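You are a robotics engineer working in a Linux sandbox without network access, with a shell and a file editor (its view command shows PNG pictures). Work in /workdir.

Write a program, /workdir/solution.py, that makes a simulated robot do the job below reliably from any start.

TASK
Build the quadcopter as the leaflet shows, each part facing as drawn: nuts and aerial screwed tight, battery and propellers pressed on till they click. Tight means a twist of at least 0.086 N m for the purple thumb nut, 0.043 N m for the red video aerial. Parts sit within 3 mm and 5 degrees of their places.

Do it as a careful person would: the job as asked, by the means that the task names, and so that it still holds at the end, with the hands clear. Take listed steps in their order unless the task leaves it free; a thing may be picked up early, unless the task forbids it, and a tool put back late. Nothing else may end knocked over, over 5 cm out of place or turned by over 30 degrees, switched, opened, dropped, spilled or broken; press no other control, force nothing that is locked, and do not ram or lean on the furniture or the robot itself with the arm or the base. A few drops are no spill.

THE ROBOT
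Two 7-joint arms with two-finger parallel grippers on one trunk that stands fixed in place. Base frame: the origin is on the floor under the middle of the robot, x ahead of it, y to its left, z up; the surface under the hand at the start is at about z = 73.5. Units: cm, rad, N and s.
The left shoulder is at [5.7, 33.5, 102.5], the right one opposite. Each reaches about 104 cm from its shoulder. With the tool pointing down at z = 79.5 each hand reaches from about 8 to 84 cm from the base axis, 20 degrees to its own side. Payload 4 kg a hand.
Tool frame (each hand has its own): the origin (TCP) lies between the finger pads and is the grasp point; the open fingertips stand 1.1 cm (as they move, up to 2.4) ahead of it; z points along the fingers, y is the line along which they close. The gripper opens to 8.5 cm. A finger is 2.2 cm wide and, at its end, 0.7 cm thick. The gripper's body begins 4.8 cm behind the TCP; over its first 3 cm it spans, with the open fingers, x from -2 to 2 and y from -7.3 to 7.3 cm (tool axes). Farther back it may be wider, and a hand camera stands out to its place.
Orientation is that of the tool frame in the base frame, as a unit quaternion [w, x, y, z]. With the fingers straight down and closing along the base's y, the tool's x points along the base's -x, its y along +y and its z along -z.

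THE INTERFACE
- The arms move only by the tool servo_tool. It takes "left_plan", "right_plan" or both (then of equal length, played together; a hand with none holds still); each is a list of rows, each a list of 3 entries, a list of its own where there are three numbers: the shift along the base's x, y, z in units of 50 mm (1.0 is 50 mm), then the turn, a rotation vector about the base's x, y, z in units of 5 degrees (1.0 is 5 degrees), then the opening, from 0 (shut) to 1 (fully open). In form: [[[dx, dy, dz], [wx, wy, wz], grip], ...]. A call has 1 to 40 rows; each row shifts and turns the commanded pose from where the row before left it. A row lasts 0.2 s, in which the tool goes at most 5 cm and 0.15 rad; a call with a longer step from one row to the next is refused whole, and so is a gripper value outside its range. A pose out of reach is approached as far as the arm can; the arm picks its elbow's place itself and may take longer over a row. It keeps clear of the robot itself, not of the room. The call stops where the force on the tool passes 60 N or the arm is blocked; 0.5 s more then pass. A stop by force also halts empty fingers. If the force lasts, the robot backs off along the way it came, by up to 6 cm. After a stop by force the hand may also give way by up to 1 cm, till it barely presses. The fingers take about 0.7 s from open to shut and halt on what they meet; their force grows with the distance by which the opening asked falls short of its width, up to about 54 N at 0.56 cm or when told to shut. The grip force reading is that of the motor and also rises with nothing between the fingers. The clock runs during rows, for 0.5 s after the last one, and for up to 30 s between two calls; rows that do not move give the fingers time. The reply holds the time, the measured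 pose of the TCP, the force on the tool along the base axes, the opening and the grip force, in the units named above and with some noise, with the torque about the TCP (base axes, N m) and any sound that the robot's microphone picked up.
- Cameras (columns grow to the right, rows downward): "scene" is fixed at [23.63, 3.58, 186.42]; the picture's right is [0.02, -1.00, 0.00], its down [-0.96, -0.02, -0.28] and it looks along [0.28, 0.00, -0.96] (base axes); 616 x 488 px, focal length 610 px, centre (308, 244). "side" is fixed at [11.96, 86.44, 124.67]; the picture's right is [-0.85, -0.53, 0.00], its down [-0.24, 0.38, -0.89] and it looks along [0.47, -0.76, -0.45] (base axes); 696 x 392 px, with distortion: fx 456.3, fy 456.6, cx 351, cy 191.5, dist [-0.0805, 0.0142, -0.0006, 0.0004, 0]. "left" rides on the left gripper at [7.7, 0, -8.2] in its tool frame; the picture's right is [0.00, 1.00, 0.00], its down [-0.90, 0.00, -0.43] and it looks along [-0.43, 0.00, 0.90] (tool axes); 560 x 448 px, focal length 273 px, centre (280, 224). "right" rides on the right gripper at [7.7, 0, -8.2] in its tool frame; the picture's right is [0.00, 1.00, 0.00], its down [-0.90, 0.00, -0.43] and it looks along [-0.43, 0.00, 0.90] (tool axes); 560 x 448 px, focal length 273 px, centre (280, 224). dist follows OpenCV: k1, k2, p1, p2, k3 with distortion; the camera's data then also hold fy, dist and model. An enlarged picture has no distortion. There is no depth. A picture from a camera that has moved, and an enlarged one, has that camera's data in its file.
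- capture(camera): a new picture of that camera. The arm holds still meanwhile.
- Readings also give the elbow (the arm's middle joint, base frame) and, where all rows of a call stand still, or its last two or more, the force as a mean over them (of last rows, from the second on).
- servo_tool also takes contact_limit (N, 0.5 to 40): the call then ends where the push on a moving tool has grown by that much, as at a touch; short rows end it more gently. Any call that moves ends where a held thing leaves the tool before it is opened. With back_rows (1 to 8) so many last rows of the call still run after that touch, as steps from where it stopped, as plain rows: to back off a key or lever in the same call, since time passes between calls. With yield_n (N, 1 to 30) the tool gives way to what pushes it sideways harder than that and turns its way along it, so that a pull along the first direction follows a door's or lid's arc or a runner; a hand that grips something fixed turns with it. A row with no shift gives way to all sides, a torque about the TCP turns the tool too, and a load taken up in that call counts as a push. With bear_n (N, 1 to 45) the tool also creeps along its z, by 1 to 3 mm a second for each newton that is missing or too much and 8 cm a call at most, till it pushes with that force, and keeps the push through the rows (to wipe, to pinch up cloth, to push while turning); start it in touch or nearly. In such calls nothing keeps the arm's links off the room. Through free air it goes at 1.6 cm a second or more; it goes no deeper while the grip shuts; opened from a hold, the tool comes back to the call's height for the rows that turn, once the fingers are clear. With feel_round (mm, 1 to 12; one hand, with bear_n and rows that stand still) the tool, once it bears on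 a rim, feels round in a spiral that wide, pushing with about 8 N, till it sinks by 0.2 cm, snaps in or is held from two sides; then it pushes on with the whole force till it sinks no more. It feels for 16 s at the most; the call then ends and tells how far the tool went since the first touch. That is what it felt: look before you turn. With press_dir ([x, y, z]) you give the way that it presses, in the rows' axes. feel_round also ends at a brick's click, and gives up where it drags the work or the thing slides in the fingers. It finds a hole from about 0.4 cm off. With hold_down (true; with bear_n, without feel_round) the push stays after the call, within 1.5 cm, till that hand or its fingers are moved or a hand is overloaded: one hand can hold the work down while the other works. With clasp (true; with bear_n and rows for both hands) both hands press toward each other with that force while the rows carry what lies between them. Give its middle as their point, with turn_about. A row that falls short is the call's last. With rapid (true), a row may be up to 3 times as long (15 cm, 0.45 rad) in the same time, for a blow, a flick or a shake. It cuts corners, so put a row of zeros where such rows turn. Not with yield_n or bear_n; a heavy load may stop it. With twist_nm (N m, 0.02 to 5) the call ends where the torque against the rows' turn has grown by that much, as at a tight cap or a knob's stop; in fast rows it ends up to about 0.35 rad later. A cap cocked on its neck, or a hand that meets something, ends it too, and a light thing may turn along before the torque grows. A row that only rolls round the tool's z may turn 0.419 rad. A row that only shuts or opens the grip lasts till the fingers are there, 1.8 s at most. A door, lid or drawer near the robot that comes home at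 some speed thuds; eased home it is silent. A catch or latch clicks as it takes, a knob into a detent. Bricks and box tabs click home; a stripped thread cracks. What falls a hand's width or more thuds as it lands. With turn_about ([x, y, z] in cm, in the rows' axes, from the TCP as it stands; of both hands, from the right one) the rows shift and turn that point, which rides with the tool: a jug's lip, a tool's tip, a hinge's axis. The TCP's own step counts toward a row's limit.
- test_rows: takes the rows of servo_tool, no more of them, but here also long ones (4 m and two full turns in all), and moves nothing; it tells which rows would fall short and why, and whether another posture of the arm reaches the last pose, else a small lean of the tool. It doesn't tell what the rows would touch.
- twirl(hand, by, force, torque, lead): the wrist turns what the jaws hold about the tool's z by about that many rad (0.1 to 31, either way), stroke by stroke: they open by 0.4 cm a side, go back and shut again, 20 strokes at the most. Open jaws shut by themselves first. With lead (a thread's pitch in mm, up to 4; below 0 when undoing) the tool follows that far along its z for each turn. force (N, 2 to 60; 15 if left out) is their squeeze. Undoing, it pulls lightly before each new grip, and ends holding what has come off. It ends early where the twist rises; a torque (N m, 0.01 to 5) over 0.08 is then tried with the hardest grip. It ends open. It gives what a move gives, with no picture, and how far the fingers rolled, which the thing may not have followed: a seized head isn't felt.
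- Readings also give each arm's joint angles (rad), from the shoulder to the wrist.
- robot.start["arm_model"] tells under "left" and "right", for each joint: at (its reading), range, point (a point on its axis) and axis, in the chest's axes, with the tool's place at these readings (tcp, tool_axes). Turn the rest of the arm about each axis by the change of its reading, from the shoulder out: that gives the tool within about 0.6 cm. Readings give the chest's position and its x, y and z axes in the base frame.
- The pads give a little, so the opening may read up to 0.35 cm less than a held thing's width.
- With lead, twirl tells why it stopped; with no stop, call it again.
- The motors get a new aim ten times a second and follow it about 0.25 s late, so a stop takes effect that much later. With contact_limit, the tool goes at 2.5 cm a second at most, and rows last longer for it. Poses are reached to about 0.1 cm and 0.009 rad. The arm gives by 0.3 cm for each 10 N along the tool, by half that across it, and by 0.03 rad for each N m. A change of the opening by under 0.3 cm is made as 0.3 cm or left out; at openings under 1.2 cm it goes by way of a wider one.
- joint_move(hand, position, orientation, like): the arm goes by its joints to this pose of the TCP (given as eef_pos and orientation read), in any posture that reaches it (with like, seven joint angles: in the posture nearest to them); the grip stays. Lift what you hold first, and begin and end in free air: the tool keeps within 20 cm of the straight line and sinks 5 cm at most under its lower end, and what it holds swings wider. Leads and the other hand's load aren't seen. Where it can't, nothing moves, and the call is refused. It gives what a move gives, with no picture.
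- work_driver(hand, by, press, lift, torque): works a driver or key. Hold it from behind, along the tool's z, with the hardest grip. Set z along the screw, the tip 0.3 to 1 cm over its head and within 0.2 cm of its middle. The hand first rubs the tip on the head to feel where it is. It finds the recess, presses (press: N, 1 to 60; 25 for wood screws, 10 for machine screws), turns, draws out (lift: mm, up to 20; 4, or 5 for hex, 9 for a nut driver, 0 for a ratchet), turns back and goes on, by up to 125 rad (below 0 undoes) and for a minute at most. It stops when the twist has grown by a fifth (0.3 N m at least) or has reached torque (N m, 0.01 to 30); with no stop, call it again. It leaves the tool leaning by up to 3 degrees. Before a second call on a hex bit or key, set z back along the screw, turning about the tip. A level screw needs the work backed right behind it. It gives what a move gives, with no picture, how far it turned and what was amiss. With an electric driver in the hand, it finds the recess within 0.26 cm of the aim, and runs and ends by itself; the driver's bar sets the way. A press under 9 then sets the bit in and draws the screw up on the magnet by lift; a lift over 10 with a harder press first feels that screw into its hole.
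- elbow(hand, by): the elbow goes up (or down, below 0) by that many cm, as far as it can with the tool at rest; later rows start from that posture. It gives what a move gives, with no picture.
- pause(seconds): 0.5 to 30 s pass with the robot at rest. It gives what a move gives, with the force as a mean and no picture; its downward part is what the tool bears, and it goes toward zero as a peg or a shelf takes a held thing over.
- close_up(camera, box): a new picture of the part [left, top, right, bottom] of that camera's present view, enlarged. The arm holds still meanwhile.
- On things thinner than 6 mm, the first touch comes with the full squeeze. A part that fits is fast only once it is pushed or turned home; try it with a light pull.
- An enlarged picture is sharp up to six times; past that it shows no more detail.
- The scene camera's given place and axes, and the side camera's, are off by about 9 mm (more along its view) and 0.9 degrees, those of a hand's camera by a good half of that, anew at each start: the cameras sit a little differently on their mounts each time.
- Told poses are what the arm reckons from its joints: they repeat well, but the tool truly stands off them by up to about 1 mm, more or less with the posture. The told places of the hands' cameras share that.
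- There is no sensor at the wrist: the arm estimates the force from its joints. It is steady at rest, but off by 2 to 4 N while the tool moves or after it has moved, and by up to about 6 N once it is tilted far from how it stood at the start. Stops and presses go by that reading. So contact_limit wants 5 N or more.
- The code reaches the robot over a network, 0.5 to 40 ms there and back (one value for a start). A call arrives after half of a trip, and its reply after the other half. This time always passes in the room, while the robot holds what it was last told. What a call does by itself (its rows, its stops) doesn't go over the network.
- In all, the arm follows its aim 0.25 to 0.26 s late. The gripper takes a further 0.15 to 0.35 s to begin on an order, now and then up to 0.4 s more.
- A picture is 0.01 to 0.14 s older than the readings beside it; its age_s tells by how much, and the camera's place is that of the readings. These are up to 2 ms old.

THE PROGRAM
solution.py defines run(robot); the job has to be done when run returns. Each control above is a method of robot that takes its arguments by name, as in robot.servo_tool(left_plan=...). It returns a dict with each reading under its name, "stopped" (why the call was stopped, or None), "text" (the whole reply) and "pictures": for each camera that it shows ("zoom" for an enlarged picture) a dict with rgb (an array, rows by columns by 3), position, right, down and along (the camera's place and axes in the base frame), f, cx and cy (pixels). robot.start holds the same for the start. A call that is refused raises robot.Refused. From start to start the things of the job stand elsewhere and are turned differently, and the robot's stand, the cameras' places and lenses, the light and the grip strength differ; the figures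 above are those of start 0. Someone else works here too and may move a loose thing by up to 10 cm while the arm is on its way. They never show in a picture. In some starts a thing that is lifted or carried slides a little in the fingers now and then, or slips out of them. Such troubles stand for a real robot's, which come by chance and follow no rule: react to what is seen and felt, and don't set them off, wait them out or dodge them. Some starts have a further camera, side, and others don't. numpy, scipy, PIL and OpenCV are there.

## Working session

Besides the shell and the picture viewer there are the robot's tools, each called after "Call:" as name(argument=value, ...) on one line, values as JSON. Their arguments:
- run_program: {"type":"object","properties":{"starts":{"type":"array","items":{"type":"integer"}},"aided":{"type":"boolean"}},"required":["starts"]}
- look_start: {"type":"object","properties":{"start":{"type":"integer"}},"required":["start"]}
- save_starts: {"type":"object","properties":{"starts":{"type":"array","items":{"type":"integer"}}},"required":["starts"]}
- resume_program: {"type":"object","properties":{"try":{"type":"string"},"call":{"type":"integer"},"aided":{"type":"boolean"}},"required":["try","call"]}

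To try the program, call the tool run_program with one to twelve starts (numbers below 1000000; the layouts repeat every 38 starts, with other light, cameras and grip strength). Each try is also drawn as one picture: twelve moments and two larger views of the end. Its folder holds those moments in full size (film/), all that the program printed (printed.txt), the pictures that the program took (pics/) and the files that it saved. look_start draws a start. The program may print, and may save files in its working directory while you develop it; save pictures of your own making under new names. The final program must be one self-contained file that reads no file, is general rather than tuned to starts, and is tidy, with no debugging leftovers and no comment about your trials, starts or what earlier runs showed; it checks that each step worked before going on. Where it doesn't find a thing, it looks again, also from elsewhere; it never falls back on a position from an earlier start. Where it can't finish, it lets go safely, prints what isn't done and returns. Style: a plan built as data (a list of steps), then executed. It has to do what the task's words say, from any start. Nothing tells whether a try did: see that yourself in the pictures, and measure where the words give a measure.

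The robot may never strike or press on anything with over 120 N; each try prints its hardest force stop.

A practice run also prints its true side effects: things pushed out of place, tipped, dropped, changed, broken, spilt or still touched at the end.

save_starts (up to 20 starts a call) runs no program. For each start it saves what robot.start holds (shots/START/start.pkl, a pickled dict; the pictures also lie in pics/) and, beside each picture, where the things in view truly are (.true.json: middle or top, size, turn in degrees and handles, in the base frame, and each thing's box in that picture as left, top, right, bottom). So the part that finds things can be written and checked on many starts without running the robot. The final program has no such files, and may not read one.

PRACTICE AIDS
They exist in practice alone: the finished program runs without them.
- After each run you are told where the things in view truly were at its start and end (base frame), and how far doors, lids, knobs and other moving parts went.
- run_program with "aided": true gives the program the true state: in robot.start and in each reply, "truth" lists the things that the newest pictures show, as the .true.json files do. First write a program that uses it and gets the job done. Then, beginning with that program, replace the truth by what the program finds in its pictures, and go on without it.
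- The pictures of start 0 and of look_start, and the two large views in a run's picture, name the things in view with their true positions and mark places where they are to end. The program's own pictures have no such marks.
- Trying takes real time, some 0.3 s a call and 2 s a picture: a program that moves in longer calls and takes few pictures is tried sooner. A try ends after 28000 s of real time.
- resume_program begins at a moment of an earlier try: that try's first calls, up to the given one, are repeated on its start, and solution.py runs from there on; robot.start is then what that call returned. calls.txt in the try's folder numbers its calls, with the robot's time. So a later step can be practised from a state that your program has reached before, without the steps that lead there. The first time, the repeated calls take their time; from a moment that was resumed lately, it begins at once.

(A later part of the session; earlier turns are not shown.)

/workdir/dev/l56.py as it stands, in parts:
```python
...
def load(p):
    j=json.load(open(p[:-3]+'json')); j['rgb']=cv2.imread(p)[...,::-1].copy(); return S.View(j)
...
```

View /workdir/dev/m.png

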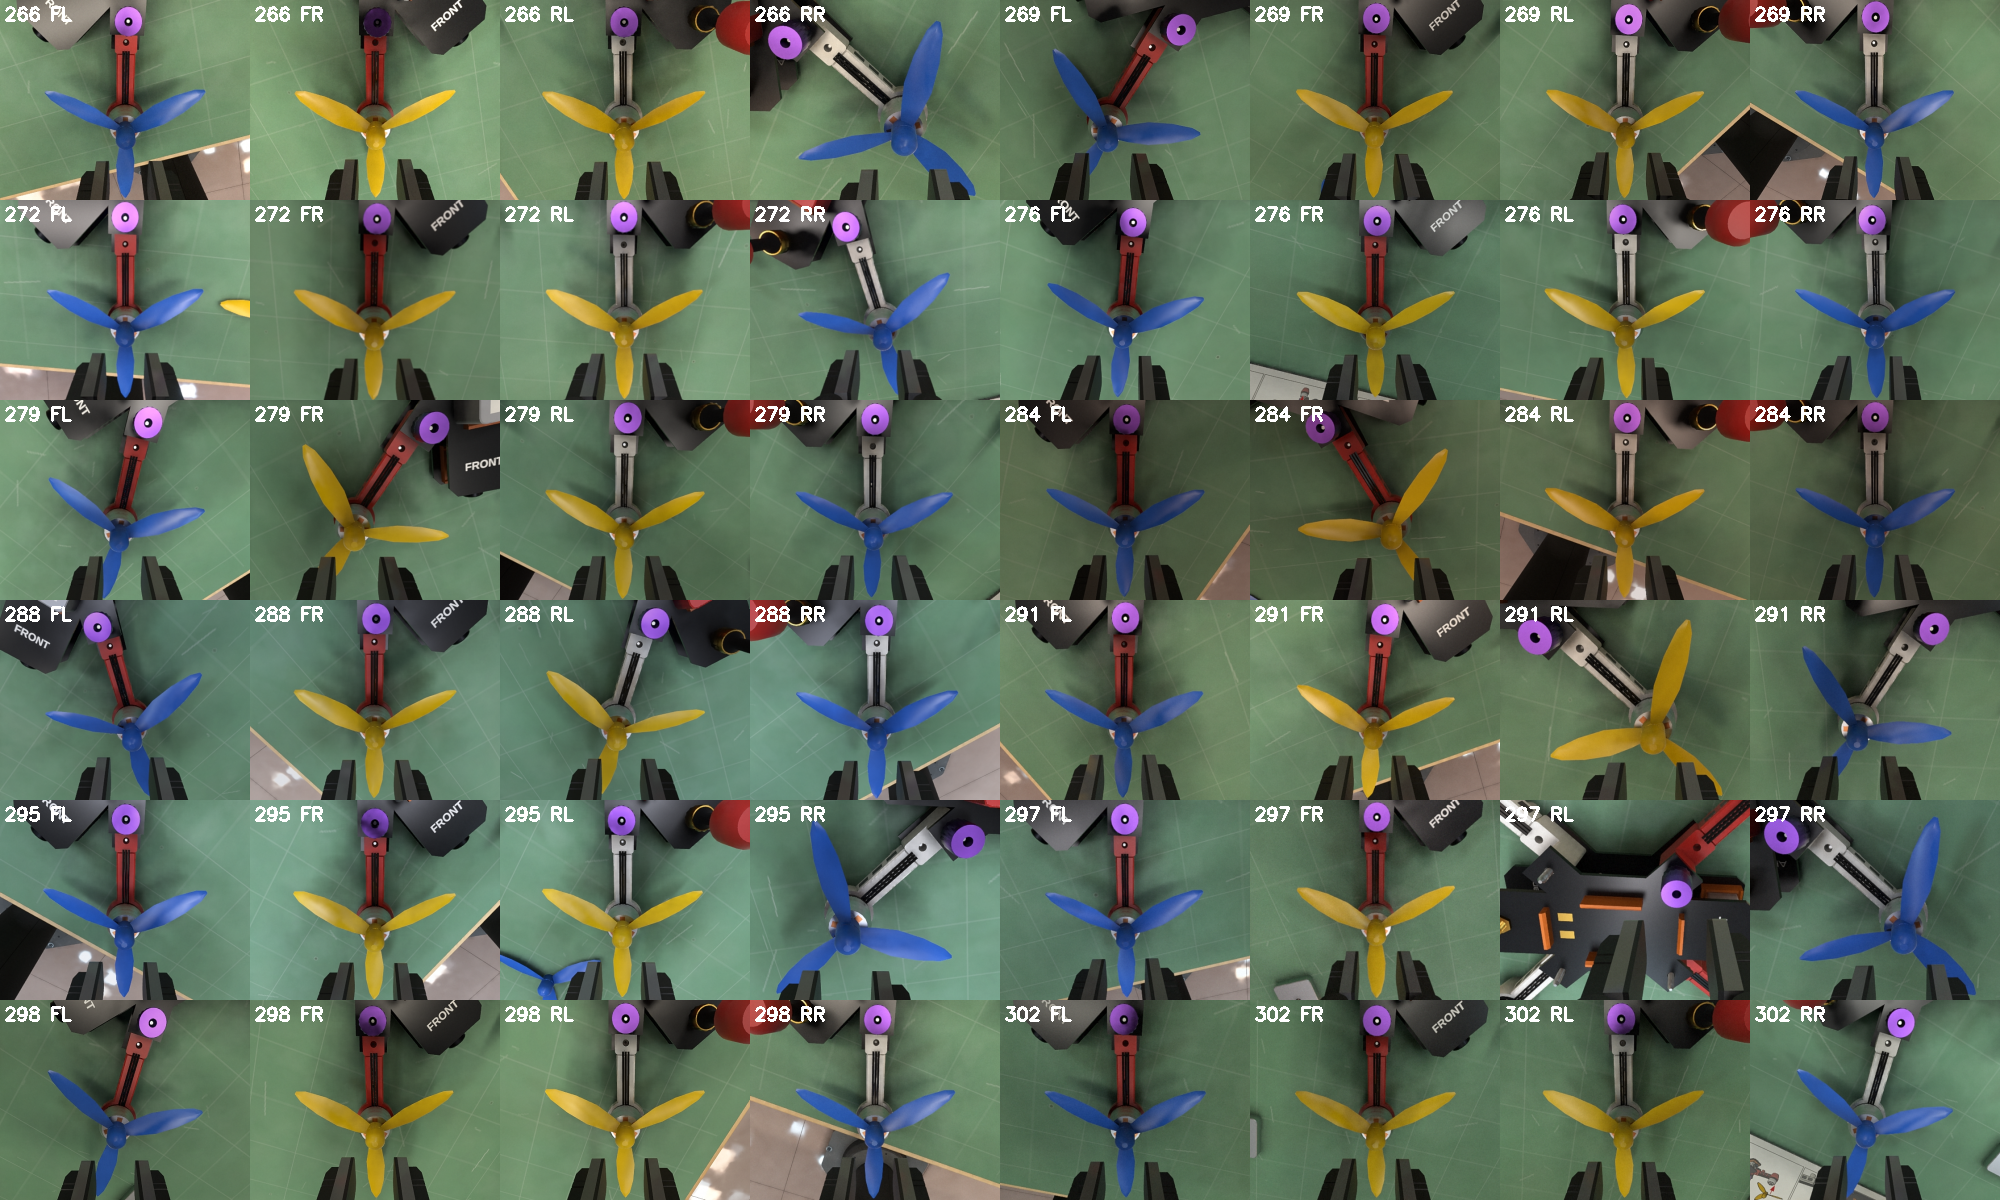

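```bash
cd /workdir; cat dev/z55.py; tail -n 120 runs/059_start297/calls.txt | cut -c1-150 | awk 'NR<=120' | grep -v close_up | head -90; ls runs/059_start297/pics | grep png | tail -50 | tr '\n' ' '
```

```text
# montage of zoom pictures of a run: z55.py run first last step
import glob,cv2,numpy as np,os,sys
d='runs/'+sys.argv[1]; a,b=int(sys.argv[2]),int(sys.argv[3]); step=int(sys.argv[4]) if len(sys.argv)>4 else 1
num=lambda p:int(os.path.basename(p).split('_')[0])
z=[p for p in sorted(glob.glob(d+'/pics/*_zoom.png'),key=num) if a<=num(p)<=b][::step]
T=[]
for p in z:
    im=cv2.resize(cv2.imread(p),(300,240),interpolation=cv2.INTER_AREA); cv2.putText(im,str(num(p)),(4,20),0,0.7,(255,255,255),2); T.append(im)
while len(T)%6: T.append(0*T[0])
cv2.imwrite('dev/m.png',np.vstack([np.hstack(T[i:i+6]) for i in range(0,len(T),6)])); print(len(z))
698 1933.8 s servo_tool
699 1935.6 s servo_tool
700 1936.6 s servo_tool
702 1942.3 s servo_tool
703 1948.0 s servo_tool
705 1949.6 s servo_tool
706 1951.2 s servo_tool
707 1952.4 s servo_tool
709 1953.3 s servo_tool
710 1955.8 s servo_tool
712 1956.7 s servo_tool
714 1957.6 s servo_tool
716 1958.5 s servo_tool
718 1959.4 s servo_tool
719 1960.2 s servo_tool
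720 1962.6 s servo_tool
722 1964.2 s servo_tool
723 1965.8 s servo_tool
724 1967.9 s servo_tool
725 1969.0 s servo_tool
726 1970.0 s servo_tool
728 1974.5 s servo_tool
729 1980.1 s servo_tool
731 1981.7 s servo_tool
732 1983.2 s servo_tool
733 1984.6 s servo_tool
735 1985.4 s servo_tool
736 1989.8 s servo_tool
738 1990.7 s servo_tool
740 1991.6 s servo_tool
742 1992.5 s servo_tool
744 1993.5 s servo_tool
745 1996.0 s servo_tool
747 1997.7 s servo_tool
748 1999.2 s servo_tool
749 2000.8 s servo_tool
750 2002.9 s servo_tool
751 2004.5 s servo_tool
752 2005.5 s servo_tool
754 2012.2 s servo_tool
756 2013.8 s servo_tool
757 2015.3 s servo_tool
758 2016.4 s servo_tool
759 2018.3 s servo_tool
760 2019.5 s servo_tool
761 2020.4 s servo_tool
762 2024.2 s servo_tool
763 2025.1 s servo_tool
764 2028.2 s joint_move
765 2037.8 s servo_tool
768 2040.4 s servo_tool
771 2046.4 s servo_tool
774 2049.1 s servo_tool
777 2051.9 s servo_tool
778 2052.8 s servo_tool
779 2056.7 s joint_move
780 2065.9 s servo_tool
783 2068.5 s servo_tool
786 2074.6 s servo_tool
789 2077.2 s servo_tool
792 2086.0 s servo_tool
794 2087.0 s servo_tool
795 2088.5 s servo_tool
796 2089.7 s servo_tool
798 2090.5 s servo_tool
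799 2096.9 s servo_tool
801 2097.8 s servo_tool
803 2098.8 s servo_tool
805 2099.7 s servo_tool
807 2100.7 s servo_tool
808 2103.3 s servo_tool
810 2104.9 s servo_tool
811 2106.5 s servo_tool
812 2108.6 s servo_tool
813 2110.2 s servo_tool
814 2111.2 s servo_tool
816 2112.6 s servo_tool
817 2117.2 s servo_tool
726_zoom.png 730_zoom.png 734_zoom.png 736_zoom.png 739_zoom.png 745_zoom.png 747_zoom.png 751_zoom.png 758_zoom.png 761_zoom.png 765_zoom.png 768_zoom.png 770_zoom.png 772_zoom.png 774_zoom.png 778_zoom.png 784_zoom.png 787_zoom.png 791_zoom.png 794_zoom.png 796_zoom.png 798_zoom.png 800_zoom.png 804_zoom.png 811_zoom.png 813_zoom.png 824_zoom.png 825_zoom.png 827_zoom.png 828_zoom.png 830_zoom.png 831_zoom.png 833_zoom.png 834_zoom.png 839_zoom.png 840_zoom.png 842_zoom.png 843_zoom.png 845_zoom.png 846_zoom.png 848_zoom.png 849_zoom.png 851_zoom.png 855_zoom.png 858_zoom.png 860_zoom.png 862_zoom.png 864_zoom.png 868_zoom.png 874_zoom.png 
```

```bash
cd /workdir; python3 dev/z55.py 059_start297 790 874; grep -n "def spot" -A28 src/k_look.py
```

```text
32
139:    def spot(self, hand, part):
140-        """Measure a part that should lie about where it was last seen."""
141-        view = hand.shoot_at(part.cloud, 1.2)
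142-        around_it = self.surroundings(hand, view, part)
143-        guesses = [part.pose @ turn("z", spin) for spin in ((0, 90, 180, 270) if part.kind is CONTROLLER else (0,))]
144-        height_shows = tilt_of(part.pose) > 5 and unit(view.eye - part.middle)[2] < 0.41
145-        fits = [fit([view], part.shape, guess, around_it, ASKEW if height_shows else ON_TABLE, 0.8) for guess in guesses]
146-        merits = [found.score * likeness(view, part.shape, found.pose, around_it) for found in fits]
147-        if max(merits) < 0.4:
148-            part.pose = None
149-            raise Trouble(f"the {part.kind.name} is not where it was")
150-        part.pose = fits[np.argmax(merits)].pose
151-
152-    def measure_grasp(self, hand, part, grip):
153-        """Measure a part that the fingers have just shut on, which may have turned it; its pose in the hand.
154-
155-        If other things hide it, it is taken to be where it was just seen.
156-        """
157-        view = hand.shoot_at(part.cloud, 0.8)
158-        point = apply(part.pose, grip.point)
159-        guesses = [about(point, turn("z", angle)) @ part.pose for angle in 2 * TURNS[:9]]
160-        found = best_fit(view, part.shape, guesses, self.surroundings(hand, view, part), PINCHED, 0.4)
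161-        if found.seen < 40:
162-            return inverse(view.tool) @ part.pose
163-        return inverse(view.tool) @ found.pose if found.score > SURE else None
164-
165-    def measure_load(self, hand, view):
166-        """Measure how the load sits in the fingers. It may have turned a little, but not slid."""
167-        part = hand.load
```

View /workdir/dev/m.png

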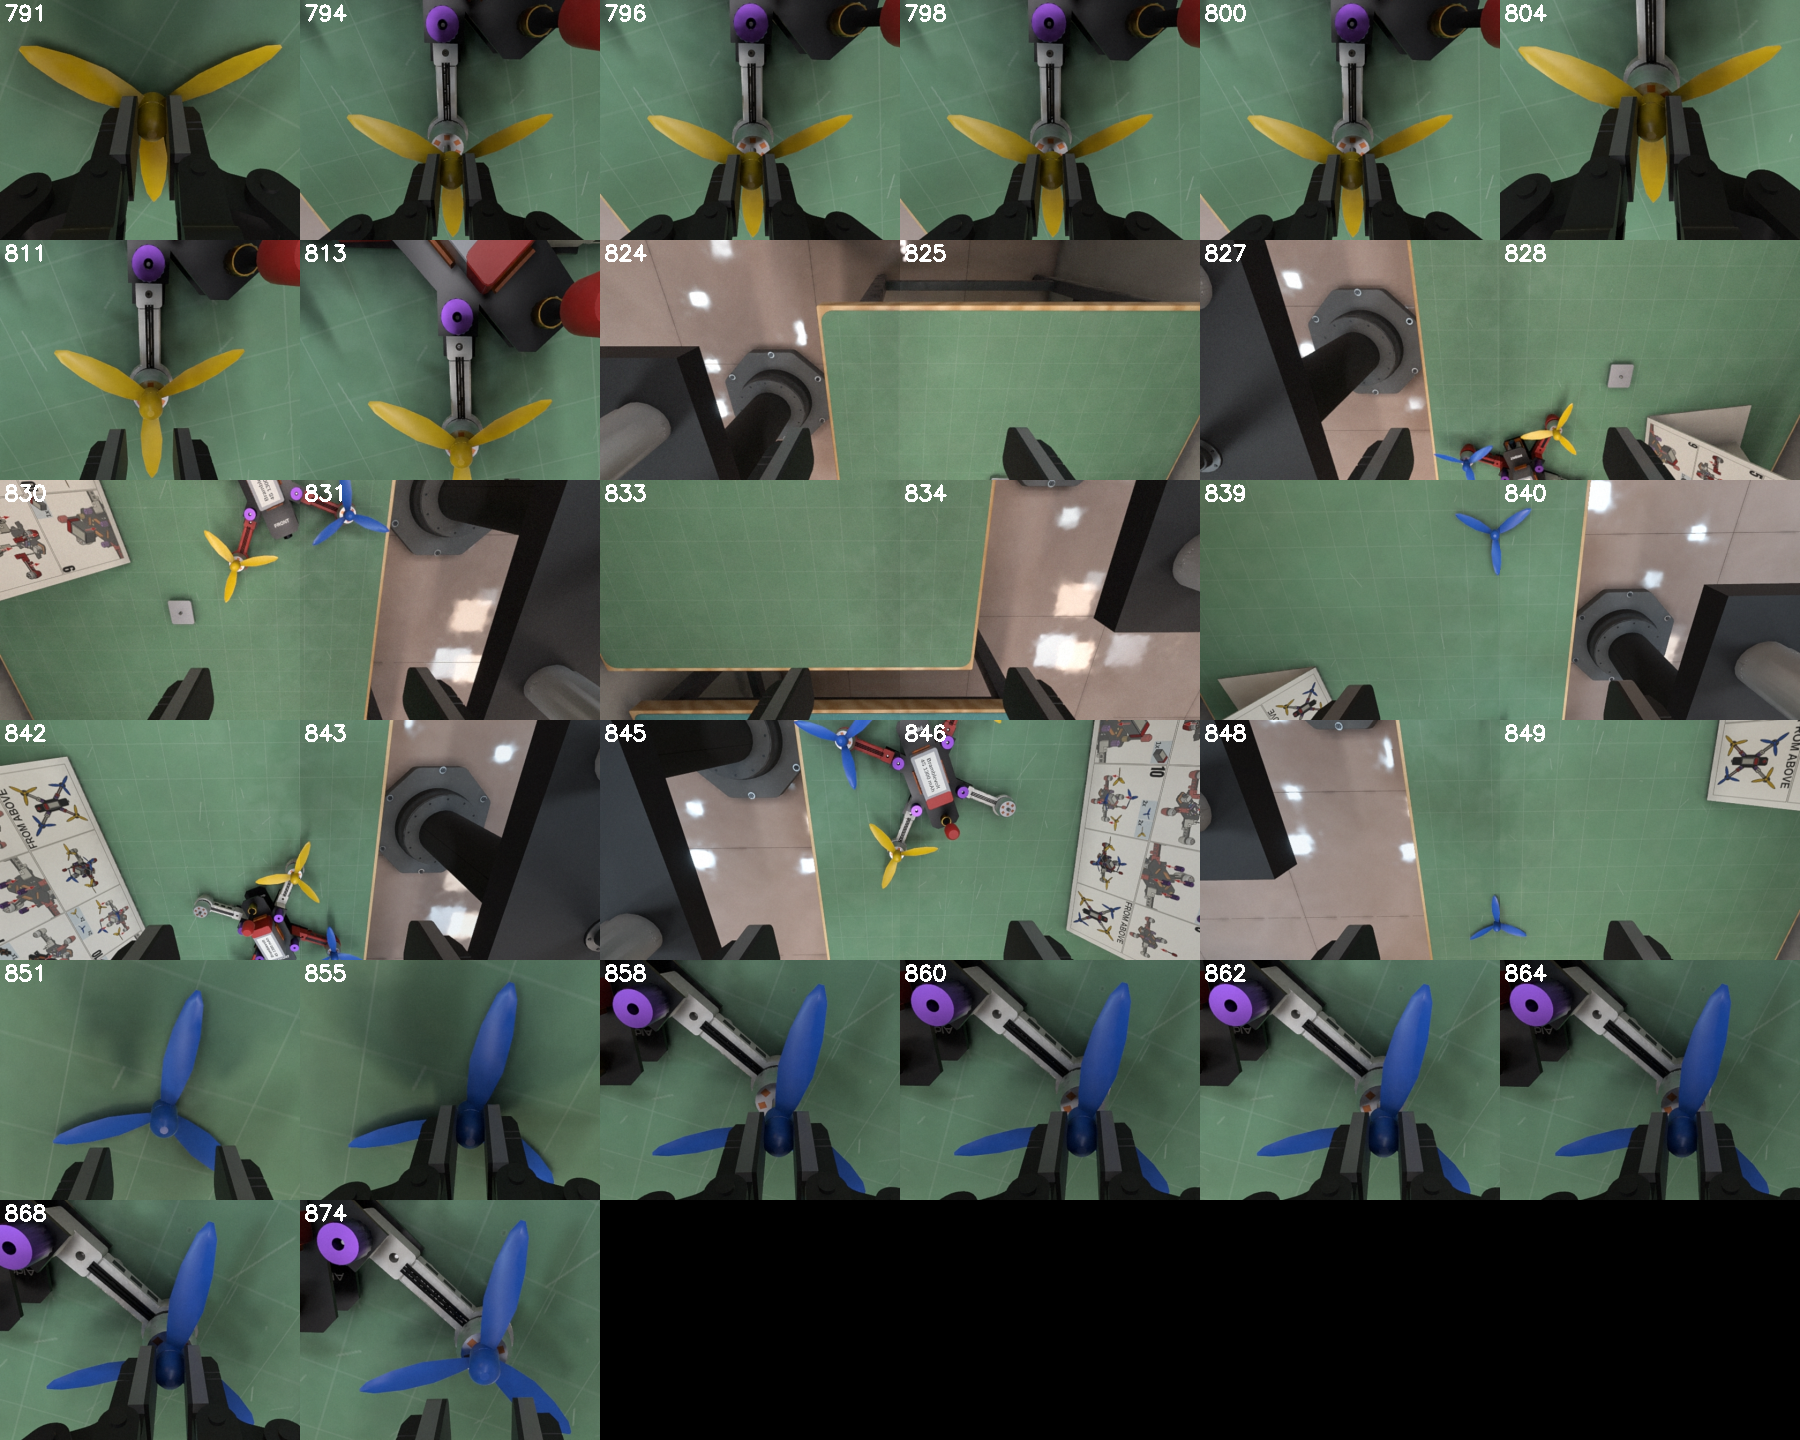

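```bash
cd /workdir; md5sum solution.py bak/solution_ctx10c_clean.py; wc -l solution.py; grep -n "open(\|dbg\|pickle\|truth\|imwrite\|\.save(" solution.py | head; python3 -m py_compile solution.py && echo compiles; ls -d */ | head -30; ls -d */*059* 2>/dev/null | head -20
```

```text
3b03b8f111eb007eeaf337ebb19608d6  solution.py
3b03b8f111eb007eeaf337ebb19608d6  bak/solution_ctx10c_clean.py
2463 solution.py
523:    """Fit a shape to the views, starting within span of the truth.
1100:            truth = sightings[0][1].copy()
1101:            truth = flat(*truth[:2, 3] + values[6:8], yaw_of(truth) + values[8], TABLE)
1104:                expected = apply(inverse(told @ from_step(values[:6])) @ truth, corners)
compiles
__pycache__/
bak/
dev/
pics/
runs/
shots/
src/
start0/
runs/059_start266
runs/059_start269
runs/059_start272
runs/059_start276
runs/059_start279
runs/059_start284
runs/059_start288
runs/059_start291
runs/059_start295
runs/059_start297
runs/059_start298
runs/059_start302
```

```bash
cd /workdir; grep -n "drag_drone\|not where it was" solution.py; awk '/def drag_drone/{f=1} f{print; n++} n>60{exit}' solution.py
```

```text
1933:            raise Trouble(f"the {part.kind.name} is not where it was")
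1972:            raise Trouble("the drone is not where it was")
2068:            raise Trouble(f"the {part.kind.name} is not where it was set down")
2116:    def drag_drone(self):
2156:        self.drag_drone()
2381:                self.drag_drone()
    def drag_drone(self):
        """Drag the drone a little way over the table, clear of other parts and better within reach."""
        choice = best_drag(self.bench, self.hands)
        if choice is None:
            raise Trouble("there is no way to drag the drone")
        transfer, way = choice
        hand, base = transfer.hand, self.bench.base
        self.approach(transfer)
        self.measure_drone(hand, hand.shoot_at(base.cloud), 1.0)
        if self.close_in(transfer):
            start = hand.tool
            hand.slide(way, 0.5, contact_limit=15)
            base.pose = hand.tool @ inverse(start) @ base.pose
        hand.set_opening(max(transfer.opening, hand.width))
        self.release(hand)
        self.review()

    def relay(self, part):
        step = next(step for step in PLAN if step.kind is part.kind and step.name not in self.bench.built)
        seats = [flat(*self.site, TABLE) @ place_in_drone(step) @ turn("z", spin) for spin in part.kind.spins]
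        self.carry(part, lambda: best_relay(self.bench, self.hands, part, self.site, seats))

    def burdens(self, part):
        """What lies on a part and can be taken off it."""
        over_it = self.bench.neighbours(part.shape, shift(z=0.5) @ part.pose, 0.0, [part])
        return [other for other in over_it if can_be_taken(self.bench, self.hands, other, other.pose)]

    def move_aside(self, part):
        """Set a part down in a better place. If it can't be taken, move a neighbour, or rake it, or pinch it somehow."""
        bench = self.bench
        for mover in [*self.burdens(part), part, *bench.neighbours(part.shape, part.pose, 4.0, [part])]:
            if can_be_taken(bench, self.hands, mover, mover.pose):
                return self.relay(mover)
        if best_rake(bench, self.hands, part):
            return self.rake(part)
        part.pinches = seek_pinches(bench, self.hands, part)
        if can_be_taken(bench, self.hands, part, part.pose):
            return self.relay(part)
        if part not in bench.neighbours(bench.drone.shape, bench.base.pose, 3.0):
            raise Trouble(f"there is no way to take the {part.kind.name}")
        self.drag_drone()

    def prepare_site(self):
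        """Choose where to build, clear that place and bring the bottom plate there."""
        bench = self.bench
        if bench.base.pose is None:
            raise Trouble(f"the {BASE} was not found")
        self.site = best_site(bench, self.hands)
        goal = flat(*self.site, TABLE)
        moved = apart(BOTTOM.shape, goal, bench.base.pose) > 0.5
        for _ in range(MOST_MOVES):
            hampering = [part for part in bench.loose()
                         if in_the_way(self.site, part, part.pose) and (moved or part.kind not in EARLY)]
            hampering += self.burdens(bench.base)
            if moved and not hampering and not can_be_taken(bench, self.hands, bench.base, bench.base.pose):
                hampering = bench.neighbours(BOTTOM.shape, bench.base.pose, 4.0)
            if not hampering:
                break
            self.move_aside(hampering[0])
        if moved:
            self.carry(bench.base, lambda: best_transfer(bench, self.hands, bench.base, bench.base.pose, [goal], False))
```

```bash
cd /workdir; cat runs/059_start297/printed.txt | tail -40; sed -n 735,790p runs/059_start297/calls.txt | cut -c1-230; sed -n 1955,1980p solution.py; sed -n 2360,2392p solution.py
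```

```text
Trouble: the red arm is not where it was.
Trouble: the drone is not where it was.
The quadcopter is built.
735 1985.4 s servo_tool
736 1989.8 s servo_tool
737 1989.8 s close_up
738 1990.7 s servo_tool
739 1990.7 s close_up
740 1991.6 s servo_tool
741 1991.7 s close_up
742 1992.5 s servo_tool
743 1992.6 s close_up
744 1993.5 s servo_tool
745 1996.0 s servo_tool
746 1996.1 s close_up
747 1997.7 s servo_tool
748 1999.2 s servo_tool
749 2000.8 s servo_tool
750 2002.9 s servo_tool
751 2004.5 s servo_tool
752 2005.5 s servo_tool
753 2005.5 s close_up
754 2012.2 s servo_tool
755 2012.2 s close_up
756 2013.8 s servo_tool
757 2015.3 s servo_tool
758 2016.4 s servo_tool
759 2018.3 s servo_tool
760 2019.5 s servo_tool
761 2020.4 s servo_tool
762 2024.2 s servo_tool
763 2025.1 s servo_tool
764 2028.2 s joint_move
765 2037.8 s servo_tool
766 2037.8 s close_up
767 2037.8 s close_up
768 2040.4 s servo_tool
769 2040.4 s close_up
770 2040.5 s close_up
771 2046.4 s servo_tool
772 2046.5 s close_up
773 2046.5 s close_up
774 2049.1 s servo_tool
775 2049.1 s close_up
776 2049.1 s close_up
777 2051.9 s servo_tool
778 2052.8 s servo_tool
779 2056.7 s joint_move
780 2065.9 s servo_tool
781 2065.9 s close_up
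782 2066.0 s close_up
783 2068.5 s servo_tool
784 2068.6 s close_up
785 2068.6 s close_up
786 2074.6 s servo_tool
787 2074.6 s close_up
788 2074.6 s close_up
789 2077.2 s servo_tool
790 2077.2 s close_up
        found = fit([view], part.shape, part.pose, around_it, HELD, 0.3, view.tool)
        if found.score < 0.7 or apart(part.shape, part.pose, found.pose) > 0.12:
            guesses = [view.tool @ about(point, slide) @ hand.load_pose for slide in SLIDES]
            slid = best_fit(view, part.shape, guesses, around_it, SLID, 0.6, view.tool, max(0.75, found.score))
            found = slid if slid.score > found.score + 0.1 * (found.score > SURE) else found
        load_pose = inverse(view.tool) @ found.pose
        if found.score < SURE or np.linalg.norm(apply(load_pose, hand.grip.point) - point) > 0.2:
            raise Trouble(f"the {part.kind.name} has slid in the fingers")
        part.pose, hand.load_pose = found.pose, load_pose

    def measure_drone(self, hand, view, span):
        bench = self.bench
        point = hand.tool[:3, 3]
        guesses = [about(point, turn("z", angle)) @ bench.base.pose for angle in TURNS]
        around_it = self.surroundings(hand, view, *bench.built.values())
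        found = best_fit(view, bench.drone.shape, guesses, around_it, ON_TABLE, span)
        if found.score < SURE:
            raise Trouble("the drone is not where it was")
        bench.base.pose = found.pose

    def measure_host(self, hand, view, host, span):
        """Measure the drone, and then the part of it that is to take another, as that has some play."""
        self.measure_drone(hand, view, span)
        if host is not self.bench.base:
            around_it = self.surroundings(hand, view, host)
            host.pose = fit([view], host.shape, host.pose, around_it, (0.1, 0.1, 0.01, 0.03, 0.03, 1), 0.2).pose
    def is_on_pins(self, step, part):
        """Whether a part has fallen right onto its place."""
        offsets = (inverse(seat) @ part.pose for seat in self.seats(step))
        return any(apart(part.shape, off, shift(z=off[2, 3])) < 0.8 and -0.3 < off[2, 3] < step.lead for off in offsets)

    def fetch(self, step):
        """Take up a part for a step, after moving what keeps it from going straight to its seat."""
        bench = self.bench
        for _ in range(MOST_MOVES):
            parts = [part for part in bench.loose() if part.kind is step.kind]
            if not parts:
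                raise Trouble(f"the {step.kind.name} was not found")
            self.site = np.r_[bench.base.pose[:2, 3], yaw_of(bench.base.pose)]
            seats = self.seats(step)
            options = [best_transfer(bench, self.hands, part, part.pose, seats, True) for part in parts]
            hampering = bench.neighbours(step.kind.shape, seats[0], 0.8)
            hampering += [burden for part in parts for burden in self.burdens(part)]
            reachable = any(options) or any(best_transfer(bench, self.hands, parts[0], seat, [seat], True) for seat in seats)
            if not reachable:
                hampering += [part for part in bench.loose() if in_the_way(self.site, part, part.pose)]
            if not reachable and not hampering:
                self.drag_drone()
            elif hampering or not any(options):
                self.move_aside((hampering + parts)[0])
            elif self.take(transfer := min(filter(None, options), key=lambda option: option.cost)):
                return transfer
        raise Trouble(f"no {step.kind.name} could be taken up")

    def mount(self, step):
        bench = self.bench
        if bench.base.pose is None:
            raise Trouble(f"the {BASE} was not found")
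        for part in bench.loose():
```

```bash
cd /workdir; for d in runs/059_*; do echo "== $d"; cat $d/printed.txt | cut -c1-200; done; sed -n 519,528p solution.py; sed -n 1088,1112p solution.py
```

```text
== runs/059_start266
Trouble: the left hand fell short of its pose.
The quadcopter is built.
== runs/059_start269
The quadcopter is built.
== runs/059_start272
The quadcopter is built.
== runs/059_start276
Trouble: the thumb nut is not where it was.
The quadcopter is built.
== runs/059_start279
The quadcopter is built.
== runs/059_start284
The quadcopter is built.
== runs/059_start288
The quadcopter is built.
== runs/059_start291
Trouble: the white arm is not where it was.
Trouble: the blue propeller slipped out of the fingers.
The quadcopter is built.
== runs/059_start295
The quadcopter is built.
== runs/059_start297
Trouble: the red arm is not where it was.
Trouble: the drone is not where it was.
The quadcopter is built.
== runs/059_start298
Trouble: the fingers did not get hold of the driver board.
The quadcopter is built.
== runs/059_start302
Trouble: the bottom plate has shifted in the fingers.
Trouble: the bottom plate slipped out of the fingers.
The quadcopter is built.
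        self.pose, self.score, self.seen = T, score, seen


def fit(views, shape, guess, others, slack, span, frame=np.eye(4)):
    """Fit a shape to the views, starting within span of the truth.

    The slack tells how far the pose may stray from the guess: along the frame's
    axes (cm), then about them (degrees).
    """
    axes = np.kron(np.eye(2), frame[:3, :3])
        pixels, pad = (lens["cx"], lens["cy"]) + lens["f"] * local[:, :2] / depth, lens["f"] * margin / depth
        low, high = np.clip((pixels - pad).min(0) / size, 0, 1), np.clip((pixels + pad).max(0) / size, 0, 1)
        return self.shoot((low + high) / 2, (high - low).max())

    def calibrate(self, sightings, shape):
        """Correct the camera's mount so that the sightings (view, pose) of one thing on the table agree."""
        mounts = np.array([view.told_mount for view, _ in sightings])
        self.told_mount = pose(Rotation.from_matrix(mounts[:, :3, :3]).mean().as_matrix(), mounts[:, :3, 3].mean(0))
        corners = shape.points[::max(1, len(shape.points) // 40)]
        seen = [(view.told, apply(inverse(view.camera) @ T, corners)) for view, T in sightings]

        def errors(values):
            truth = sightings[0][1].copy()
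            truth = flat(*truth[:2, 3] + values[6:8], yaw_of(truth) + values[8], TABLE)
            gaps = []
            for told, local in seen:
                expected = apply(inverse(told @ from_step(values[:6])) @ truth, corners)
                gaps.append((expected[:, :2] / expected[:, 2:] - local[:, :2] / local[:, 2:]) * 20)
            return np.r_[np.ravel(gaps), 0.1 * values[:3], 5 * values[3:6]]

        solution = least_squares(errors, np.zeros(9), loss="soft_l1", f_scale=0.05)
        self.correction = from_step(solution.x[:6])
        return np.sqrt(np.mean(solution.fun ** 2))
```

```bash
cd /workdir/runs/059_start297; ls; ls pics | grep -v json | sed -n 1,3p; ls pics | grep -v json | awk -F_ '$1>=795 && $1<=822'; grep -c . calls.txt; tail -3 calls.txt; python3 - <<'E'
import json,glob
for f in sorted(glob.glob('pics/*.json')):
    n=int(f.split('/')[1].split('_')[0])
    if 800<=n<=818:
        d=json.load(open(f)); print(f,{k:(v if not isinstance(v,list) else [round(x,2) for x in v]) for k,v in d.items() if k in('position','along','time','f','age_s')})
E
sed -n 2392,2463p /workdir/solution.py
```

```text
calls.txt
film
film.png
pics
printed.txt
solution.py
000_left.png
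000_right.png
000_scene.png
796_zoom.png
798_zoom.png
800_zoom.png
804_zoom.png
811_zoom.png
813_zoom.png
817
815 2111.2 s close_up
816 2112.6 s servo_tool
817 2117.2 s servo_tool
pics/800_zoom.json {'position': [60.46, -6.82, 90.25], 'along': [-0.1, -0.42, -0.9], 'f': 379.0, 'age_s': 0.029}
pics/804_zoom.json {'position': [60.56, -6.9, 89.14], 'along': [-0.11, -0.42, -0.9], 'f': 485.8, 'age_s': 0.056}
pics/811_zoom.json {'position': [60.47, -6.84, 93.52], 'along': [-0.1, -0.42, -0.9], 'f': 481.2, 'age_s': 0.053}
pics/813_zoom.json {'position': [60.78, -6.95, 93.49], 'along': [-0.12, -0.42, -0.9], 'f': 465.4, 'age_s': 0.039}
        for part in bench.loose():
            if part.kind is step.kind and self.is_on_pins(step, part):
                part.ride_on(bench.base)
        if bench.perched():
            return self.mend(step, bench.perched())
        transfer = self.fetch(step)
        # Should this try fail, the next one is made with another hold.
        transfer.hand.shunned.append((transfer.goal @ transfer.hold, 0.6))
        for hand in self.hands:
            hand.clicked = False
        mounting = Mounting(self, step, transfer)
        mounting.insert()
        mounting.finish()

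    def mend(self, step, part):
        """Go on with a part that was left on the drone unfinished."""
        seat = min(self.seats(step), key=lambda seat: apart(part.shape, seat, part.pose))
        transfer = best_transfer(self.bench, self.hands, part, seat, [seat], True)
        if transfer is None:
            raise Trouble(f"the {step.name} can't be reached")
        mounting = Mounting(self, step, transfer)
        self.approach(transfer)
        sits_right = mounting.sits_right()
        self.grasp(transfer)
        if not sits_right:
            mounting.settle(mounting.seat)
        mounting.finish()

    def stand_clear(self):
        for hand in self.hands:
            self.let_go(hand)
        for hand in self.hands:
            self.park(hand)

    def recover(self):
        self.stand_clear()
        self.review()


# ----------------------------------------------------------------------------
# The job.
# ----------------------------------------------------------------------------

ATTEMPTS = 10


def persist(action, remedy):
    """Try an action, with the remedy after each failure; whether it worked in the end."""
    for attempt in range(ATTEMPTS):
        try:
            if attempt:
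                remedy()
            action()
            return True
        except Exception as trouble:
            report(trouble)
    return False


def report(trouble):
    print(f"Trouble: {trouble}.")


def run(robot):
    builder = Builder(robot)
    jobs = [("finding the parts", builder.survey, builder.stand_clear),
            ("clearing a place to build", builder.prepare_site, builder.recover),
            *[(f"mounting the {step.name}", partial(builder.mount, step), builder.recover) for step in PLAN]]
    while jobs and persist(*jobs[0][1:]):
        jobs.pop(0)
    persist(builder.stand_clear, builder.stand_clear)
    print("Not done: " + ", ".join(name for name, *_ in jobs) if jobs else "The quadcopter is built.")
```

```bash
cd /workdir/runs/059_start297; python3 - <<'E'
import json,cv2,numpy as np,glob
def load(n):
    f=glob.glob(f'pics/{n}_*.png')[0]; return cv2.imread(f), json.load(open(f[:-4]+'.json'))
def top(n,z=76.0):
    im,d=load(n)
    xs=np.linspace(72,42,600); ys=np.linspace(2,-28,600)
    X,Y=np.meshgrid(xs,ys,indexing='ij')
    P=np.stack([X,Y,np.full_like(X,z)],-1)-d['position']
    u=P@d['right']; v=P@d['down']; w=P@d['along']
    o=cv2.remap(im,(d['cx']+d['f']*u/w).astype('f4'),(d['cy']+d['f']*v/w).astype('f4'),cv2.INTER_LINEAR)
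    cv2.putText(o,str(n),(8,28),0,0.9,(0,255,255),2); return o
import os
ns=sorted(int(os.path.basename(f).split('_')[0]) for f in glob.glob('pics/*.png'))
print([n for n in ns if n>800])
for n in ns:
    if n>800:
        d=load(n)[1]; print(n,np.round(d['position'],1),np.round(d['along'],2),round(d['f']),round(d['cx']),round(d['cy']))
cv2.imwrite('/workdir/dev/chk297.png',np.hstack([top(811),top(813)]))
E
```

```text
[804, 811, 813, 824, 825, 827, 828, 830, 831, 833, 834, 839, 840, 842, 843, 845, 846, 848, 849, 851, 855, 858, 860, 862, 864, 868, 874]
804 [60.6 -6.9 89.1] [-0.11 -0.42 -0.9 ] 486 296 117
811 [60.5 -6.8 93.5] [-0.1  -0.42 -0.9 ] 481 293 289
813 [60.8 -7.  93.5] [-0.12 -0.42 -0.9 ] 465 314 382
824 [ 54.8  63.7 119.7] [ 0.   -0.43 -0.9 ] 545 560 269
825 [ 54.8  63.7 119.7] [ 0.   -0.43 -0.9 ] 545 0 269
827 [ 55.   37.4 119.7] [ 0.   -0.43 -0.9 ] 545 560 269
828 [ 55.   37.4 119.7] [ 0.   -0.43 -0.9 ] 545 0 269
830 [ 55.   -2.5 119.7] [ 0.    0.43 -0.9 ] 545 560 269
831 [ 55.   -2.5 119.7] [ 0.    0.43 -0.9 ] 545 0 269
833 [ 55.   22.5 119.8] [ 0.    0.43 -0.9 ] 545 560 269
834 [ 55.   22.4 119.8] [ 0.    0.43 -0.9 ] 545 0 269
839 [ 54.7 -63.9 120.1] [ 0.    0.44 -0.9 ] 545 560 269
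840 [ 54.7 -63.9 120.1] [ 0.    0.44 -0.9 ] 545 0 269
842 [ 55.1 -37.7 120.1] [ 0.    0.43 -0.9 ] 545 560 269
843 [ 55.1 -37.7 120.1] [ 0.    0.43 -0.9 ] 545 0 269
845 [ 55.    2.7 120.2] [ 0.   -0.43 -0.9 ] 545 560 269
846 [ 55.    2.7 120.2] [ 0.   -0.43 -0.9 ] 545 0 269
848 [ 55.  -22.4 120.2] [-0.   -0.42 -0.91] 545 560 269
849 [ 55.  -22.4 120.2] [-0.   -0.42 -0.91] 545 0 269
851 [ 52.3 -49.3  89.1] [ 0.14 -0.41 -0.9 ] 572 321 269
855 [ 52.3 -49.3  84.9] [ 0.14 -0.41 -0.9 ] 483 332 208
858 [68.6 -1.3 90.9] [ 0.17 -0.4  -0.9 ] 501 348 218
860 [68.4 -1.5 90.4] [ 0.18 -0.39 -0.9 ] 506 354 216
862 [68.4 -1.5 90.3] [ 0.19 -0.39 -0.9 ] 502 357 218
864 [68.4 -1.6 90.1] [ 0.18 -0.39 -0.9 ] 503 354 218
868 [68.3 -1.6 89.2] [ 0.19 -0.38 -0.9 ] 487 331 208
874 [68.2 -1.7 93.7] [ 0.19 -0.38 -0.9 ] 648 355 285
```

View /workdir/dev/chk297.png

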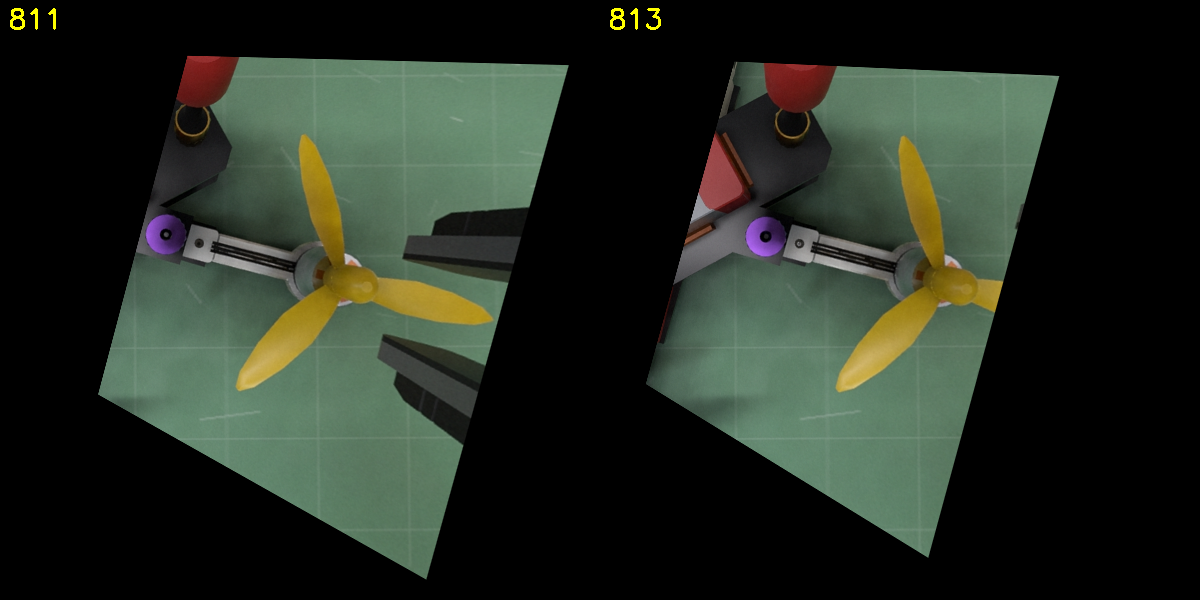

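```bash
cd /workdir/runs/059_start297; python3 - <<'E'
import json,numpy as np,glob,os
ns=sorted((int(os.path.basename(f).split('_')[0]),f) for f in glob.glob('pics/*.json'))
prev=None
for n,f in ns:
    d=json.load(open(f)); hi=d['position'][2]>112
    if hi!=prev: print(n,os.path.basename(f),'HIGH(survey)' if hi else 'low',np.round(d['position'],1))
    prev=hi
E
grep -n joint_move calls.txt | tr '\n' ';'; echo; awk '/def review/{f=1} f{print; n++} n>28{exit}' /workdir/solution.py; grep -n "measure_drone\|measure_host" /workdir/solution.py
```

```text
0 000_left.json low [ 45.6  24.8 107.7]
0 000_scene.json HIGH(survey) [ 98.3  -8.7 186. ]
0 000_side.json low [  2.6  58.  110.5]
9 009_zoom.json HIGH(survey) [ 54.9  -2.6 119.7]
25 025_zoom.json low [ 46.  -37.6  91.7]
40 040_zoom.json HIGH(survey) [ 55.1 -63.5 120.2]
48 048_zoom.json low [59.3 24.6 91.3]
63 063_zoom.json HIGH(survey) [ 55.1  63.6 119.8]
93 093_zoom.json low [57.  24.  92.3]
216 216_zoom.json HIGH(survey) [ 54.8  63.7 119.8]
247 247_zoom.json low [35.7 10.  93.1]
361 361_zoom.json HIGH(survey) [ 55.3  63.7 119.7]
390 390_zoom.json low [73.  31.8 88.4]
630 630_zoom.json HIGH(survey) [ 54.9  63.3 119.7]
657 657_zoom.json low [59.1 -2.9 98.5]
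824 824_zoom.json HIGH(survey) [ 54.8  63.7 119.7]
851 851_zoom.json low [ 52.3 -49.3  89.1]
2:2 3.0 s joint_move;4:4 6.3 s joint_move;184:184 349.4 s joint_move;199:199 376.8 s joint_move;318:318 622.1 s joint_move;333:333 649.7 s joint_move;573:573 1708.3 s joint_move;588:588 1735.9 s joint_move;764:764 2028.2 s joint_move;779:779 2056.7 s joint_move;
    def review(self):
        """Look the table over again, since something is not as it was thought to be."""
        views = []
        for hand in self.hands:
            self.park(self.hands[hand is self.hands[0]])
            hand.unwind()
            views += self.sweep(hand, INWARD + OUTWARD)
        self.bench.remodel()
        self.bench.confirm(views)
        self.seek(views)
        self.find_missing(views)

    def find_missing(self, views):
        """Look from further sides for what the views did not show, and lastly on the drone."""
        for hand in self.hands:
            if self.bench.missing():
                views = views + self.sweep(hand, ASLANT)
                self.seek(views)
        for part in self.bench.missing():
            if part.kind.grips and self.bench.base.pose is not None:
                part.pose = shift(z=ROOF + 1) @ self.bench.base.pose
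                self.examine(part, 11 - part.shape.radius)

    def seek(self, views):
        """Seek what is missing, first as it usually lies and then any way up, and examine what turns up."""
        bench = self.bench
        missing = bench.missing()
        if missing:
            bench.identify(views, missing)
1965:    def measure_drone(self, hand, view, span):
1975:    def measure_host(self, hand, view, host, span):
1977:        self.measure_drone(hand, view, span)
2124:        self.measure_drone(hand, hand.shoot_at(base.cloud), 1.0)
2234:            self.handler.measure_host(hand, view, self.host, 0.3 if attempt else 1.0)
2320:        self.handler.measure_host(hand, view, self.host, 0.8)
```

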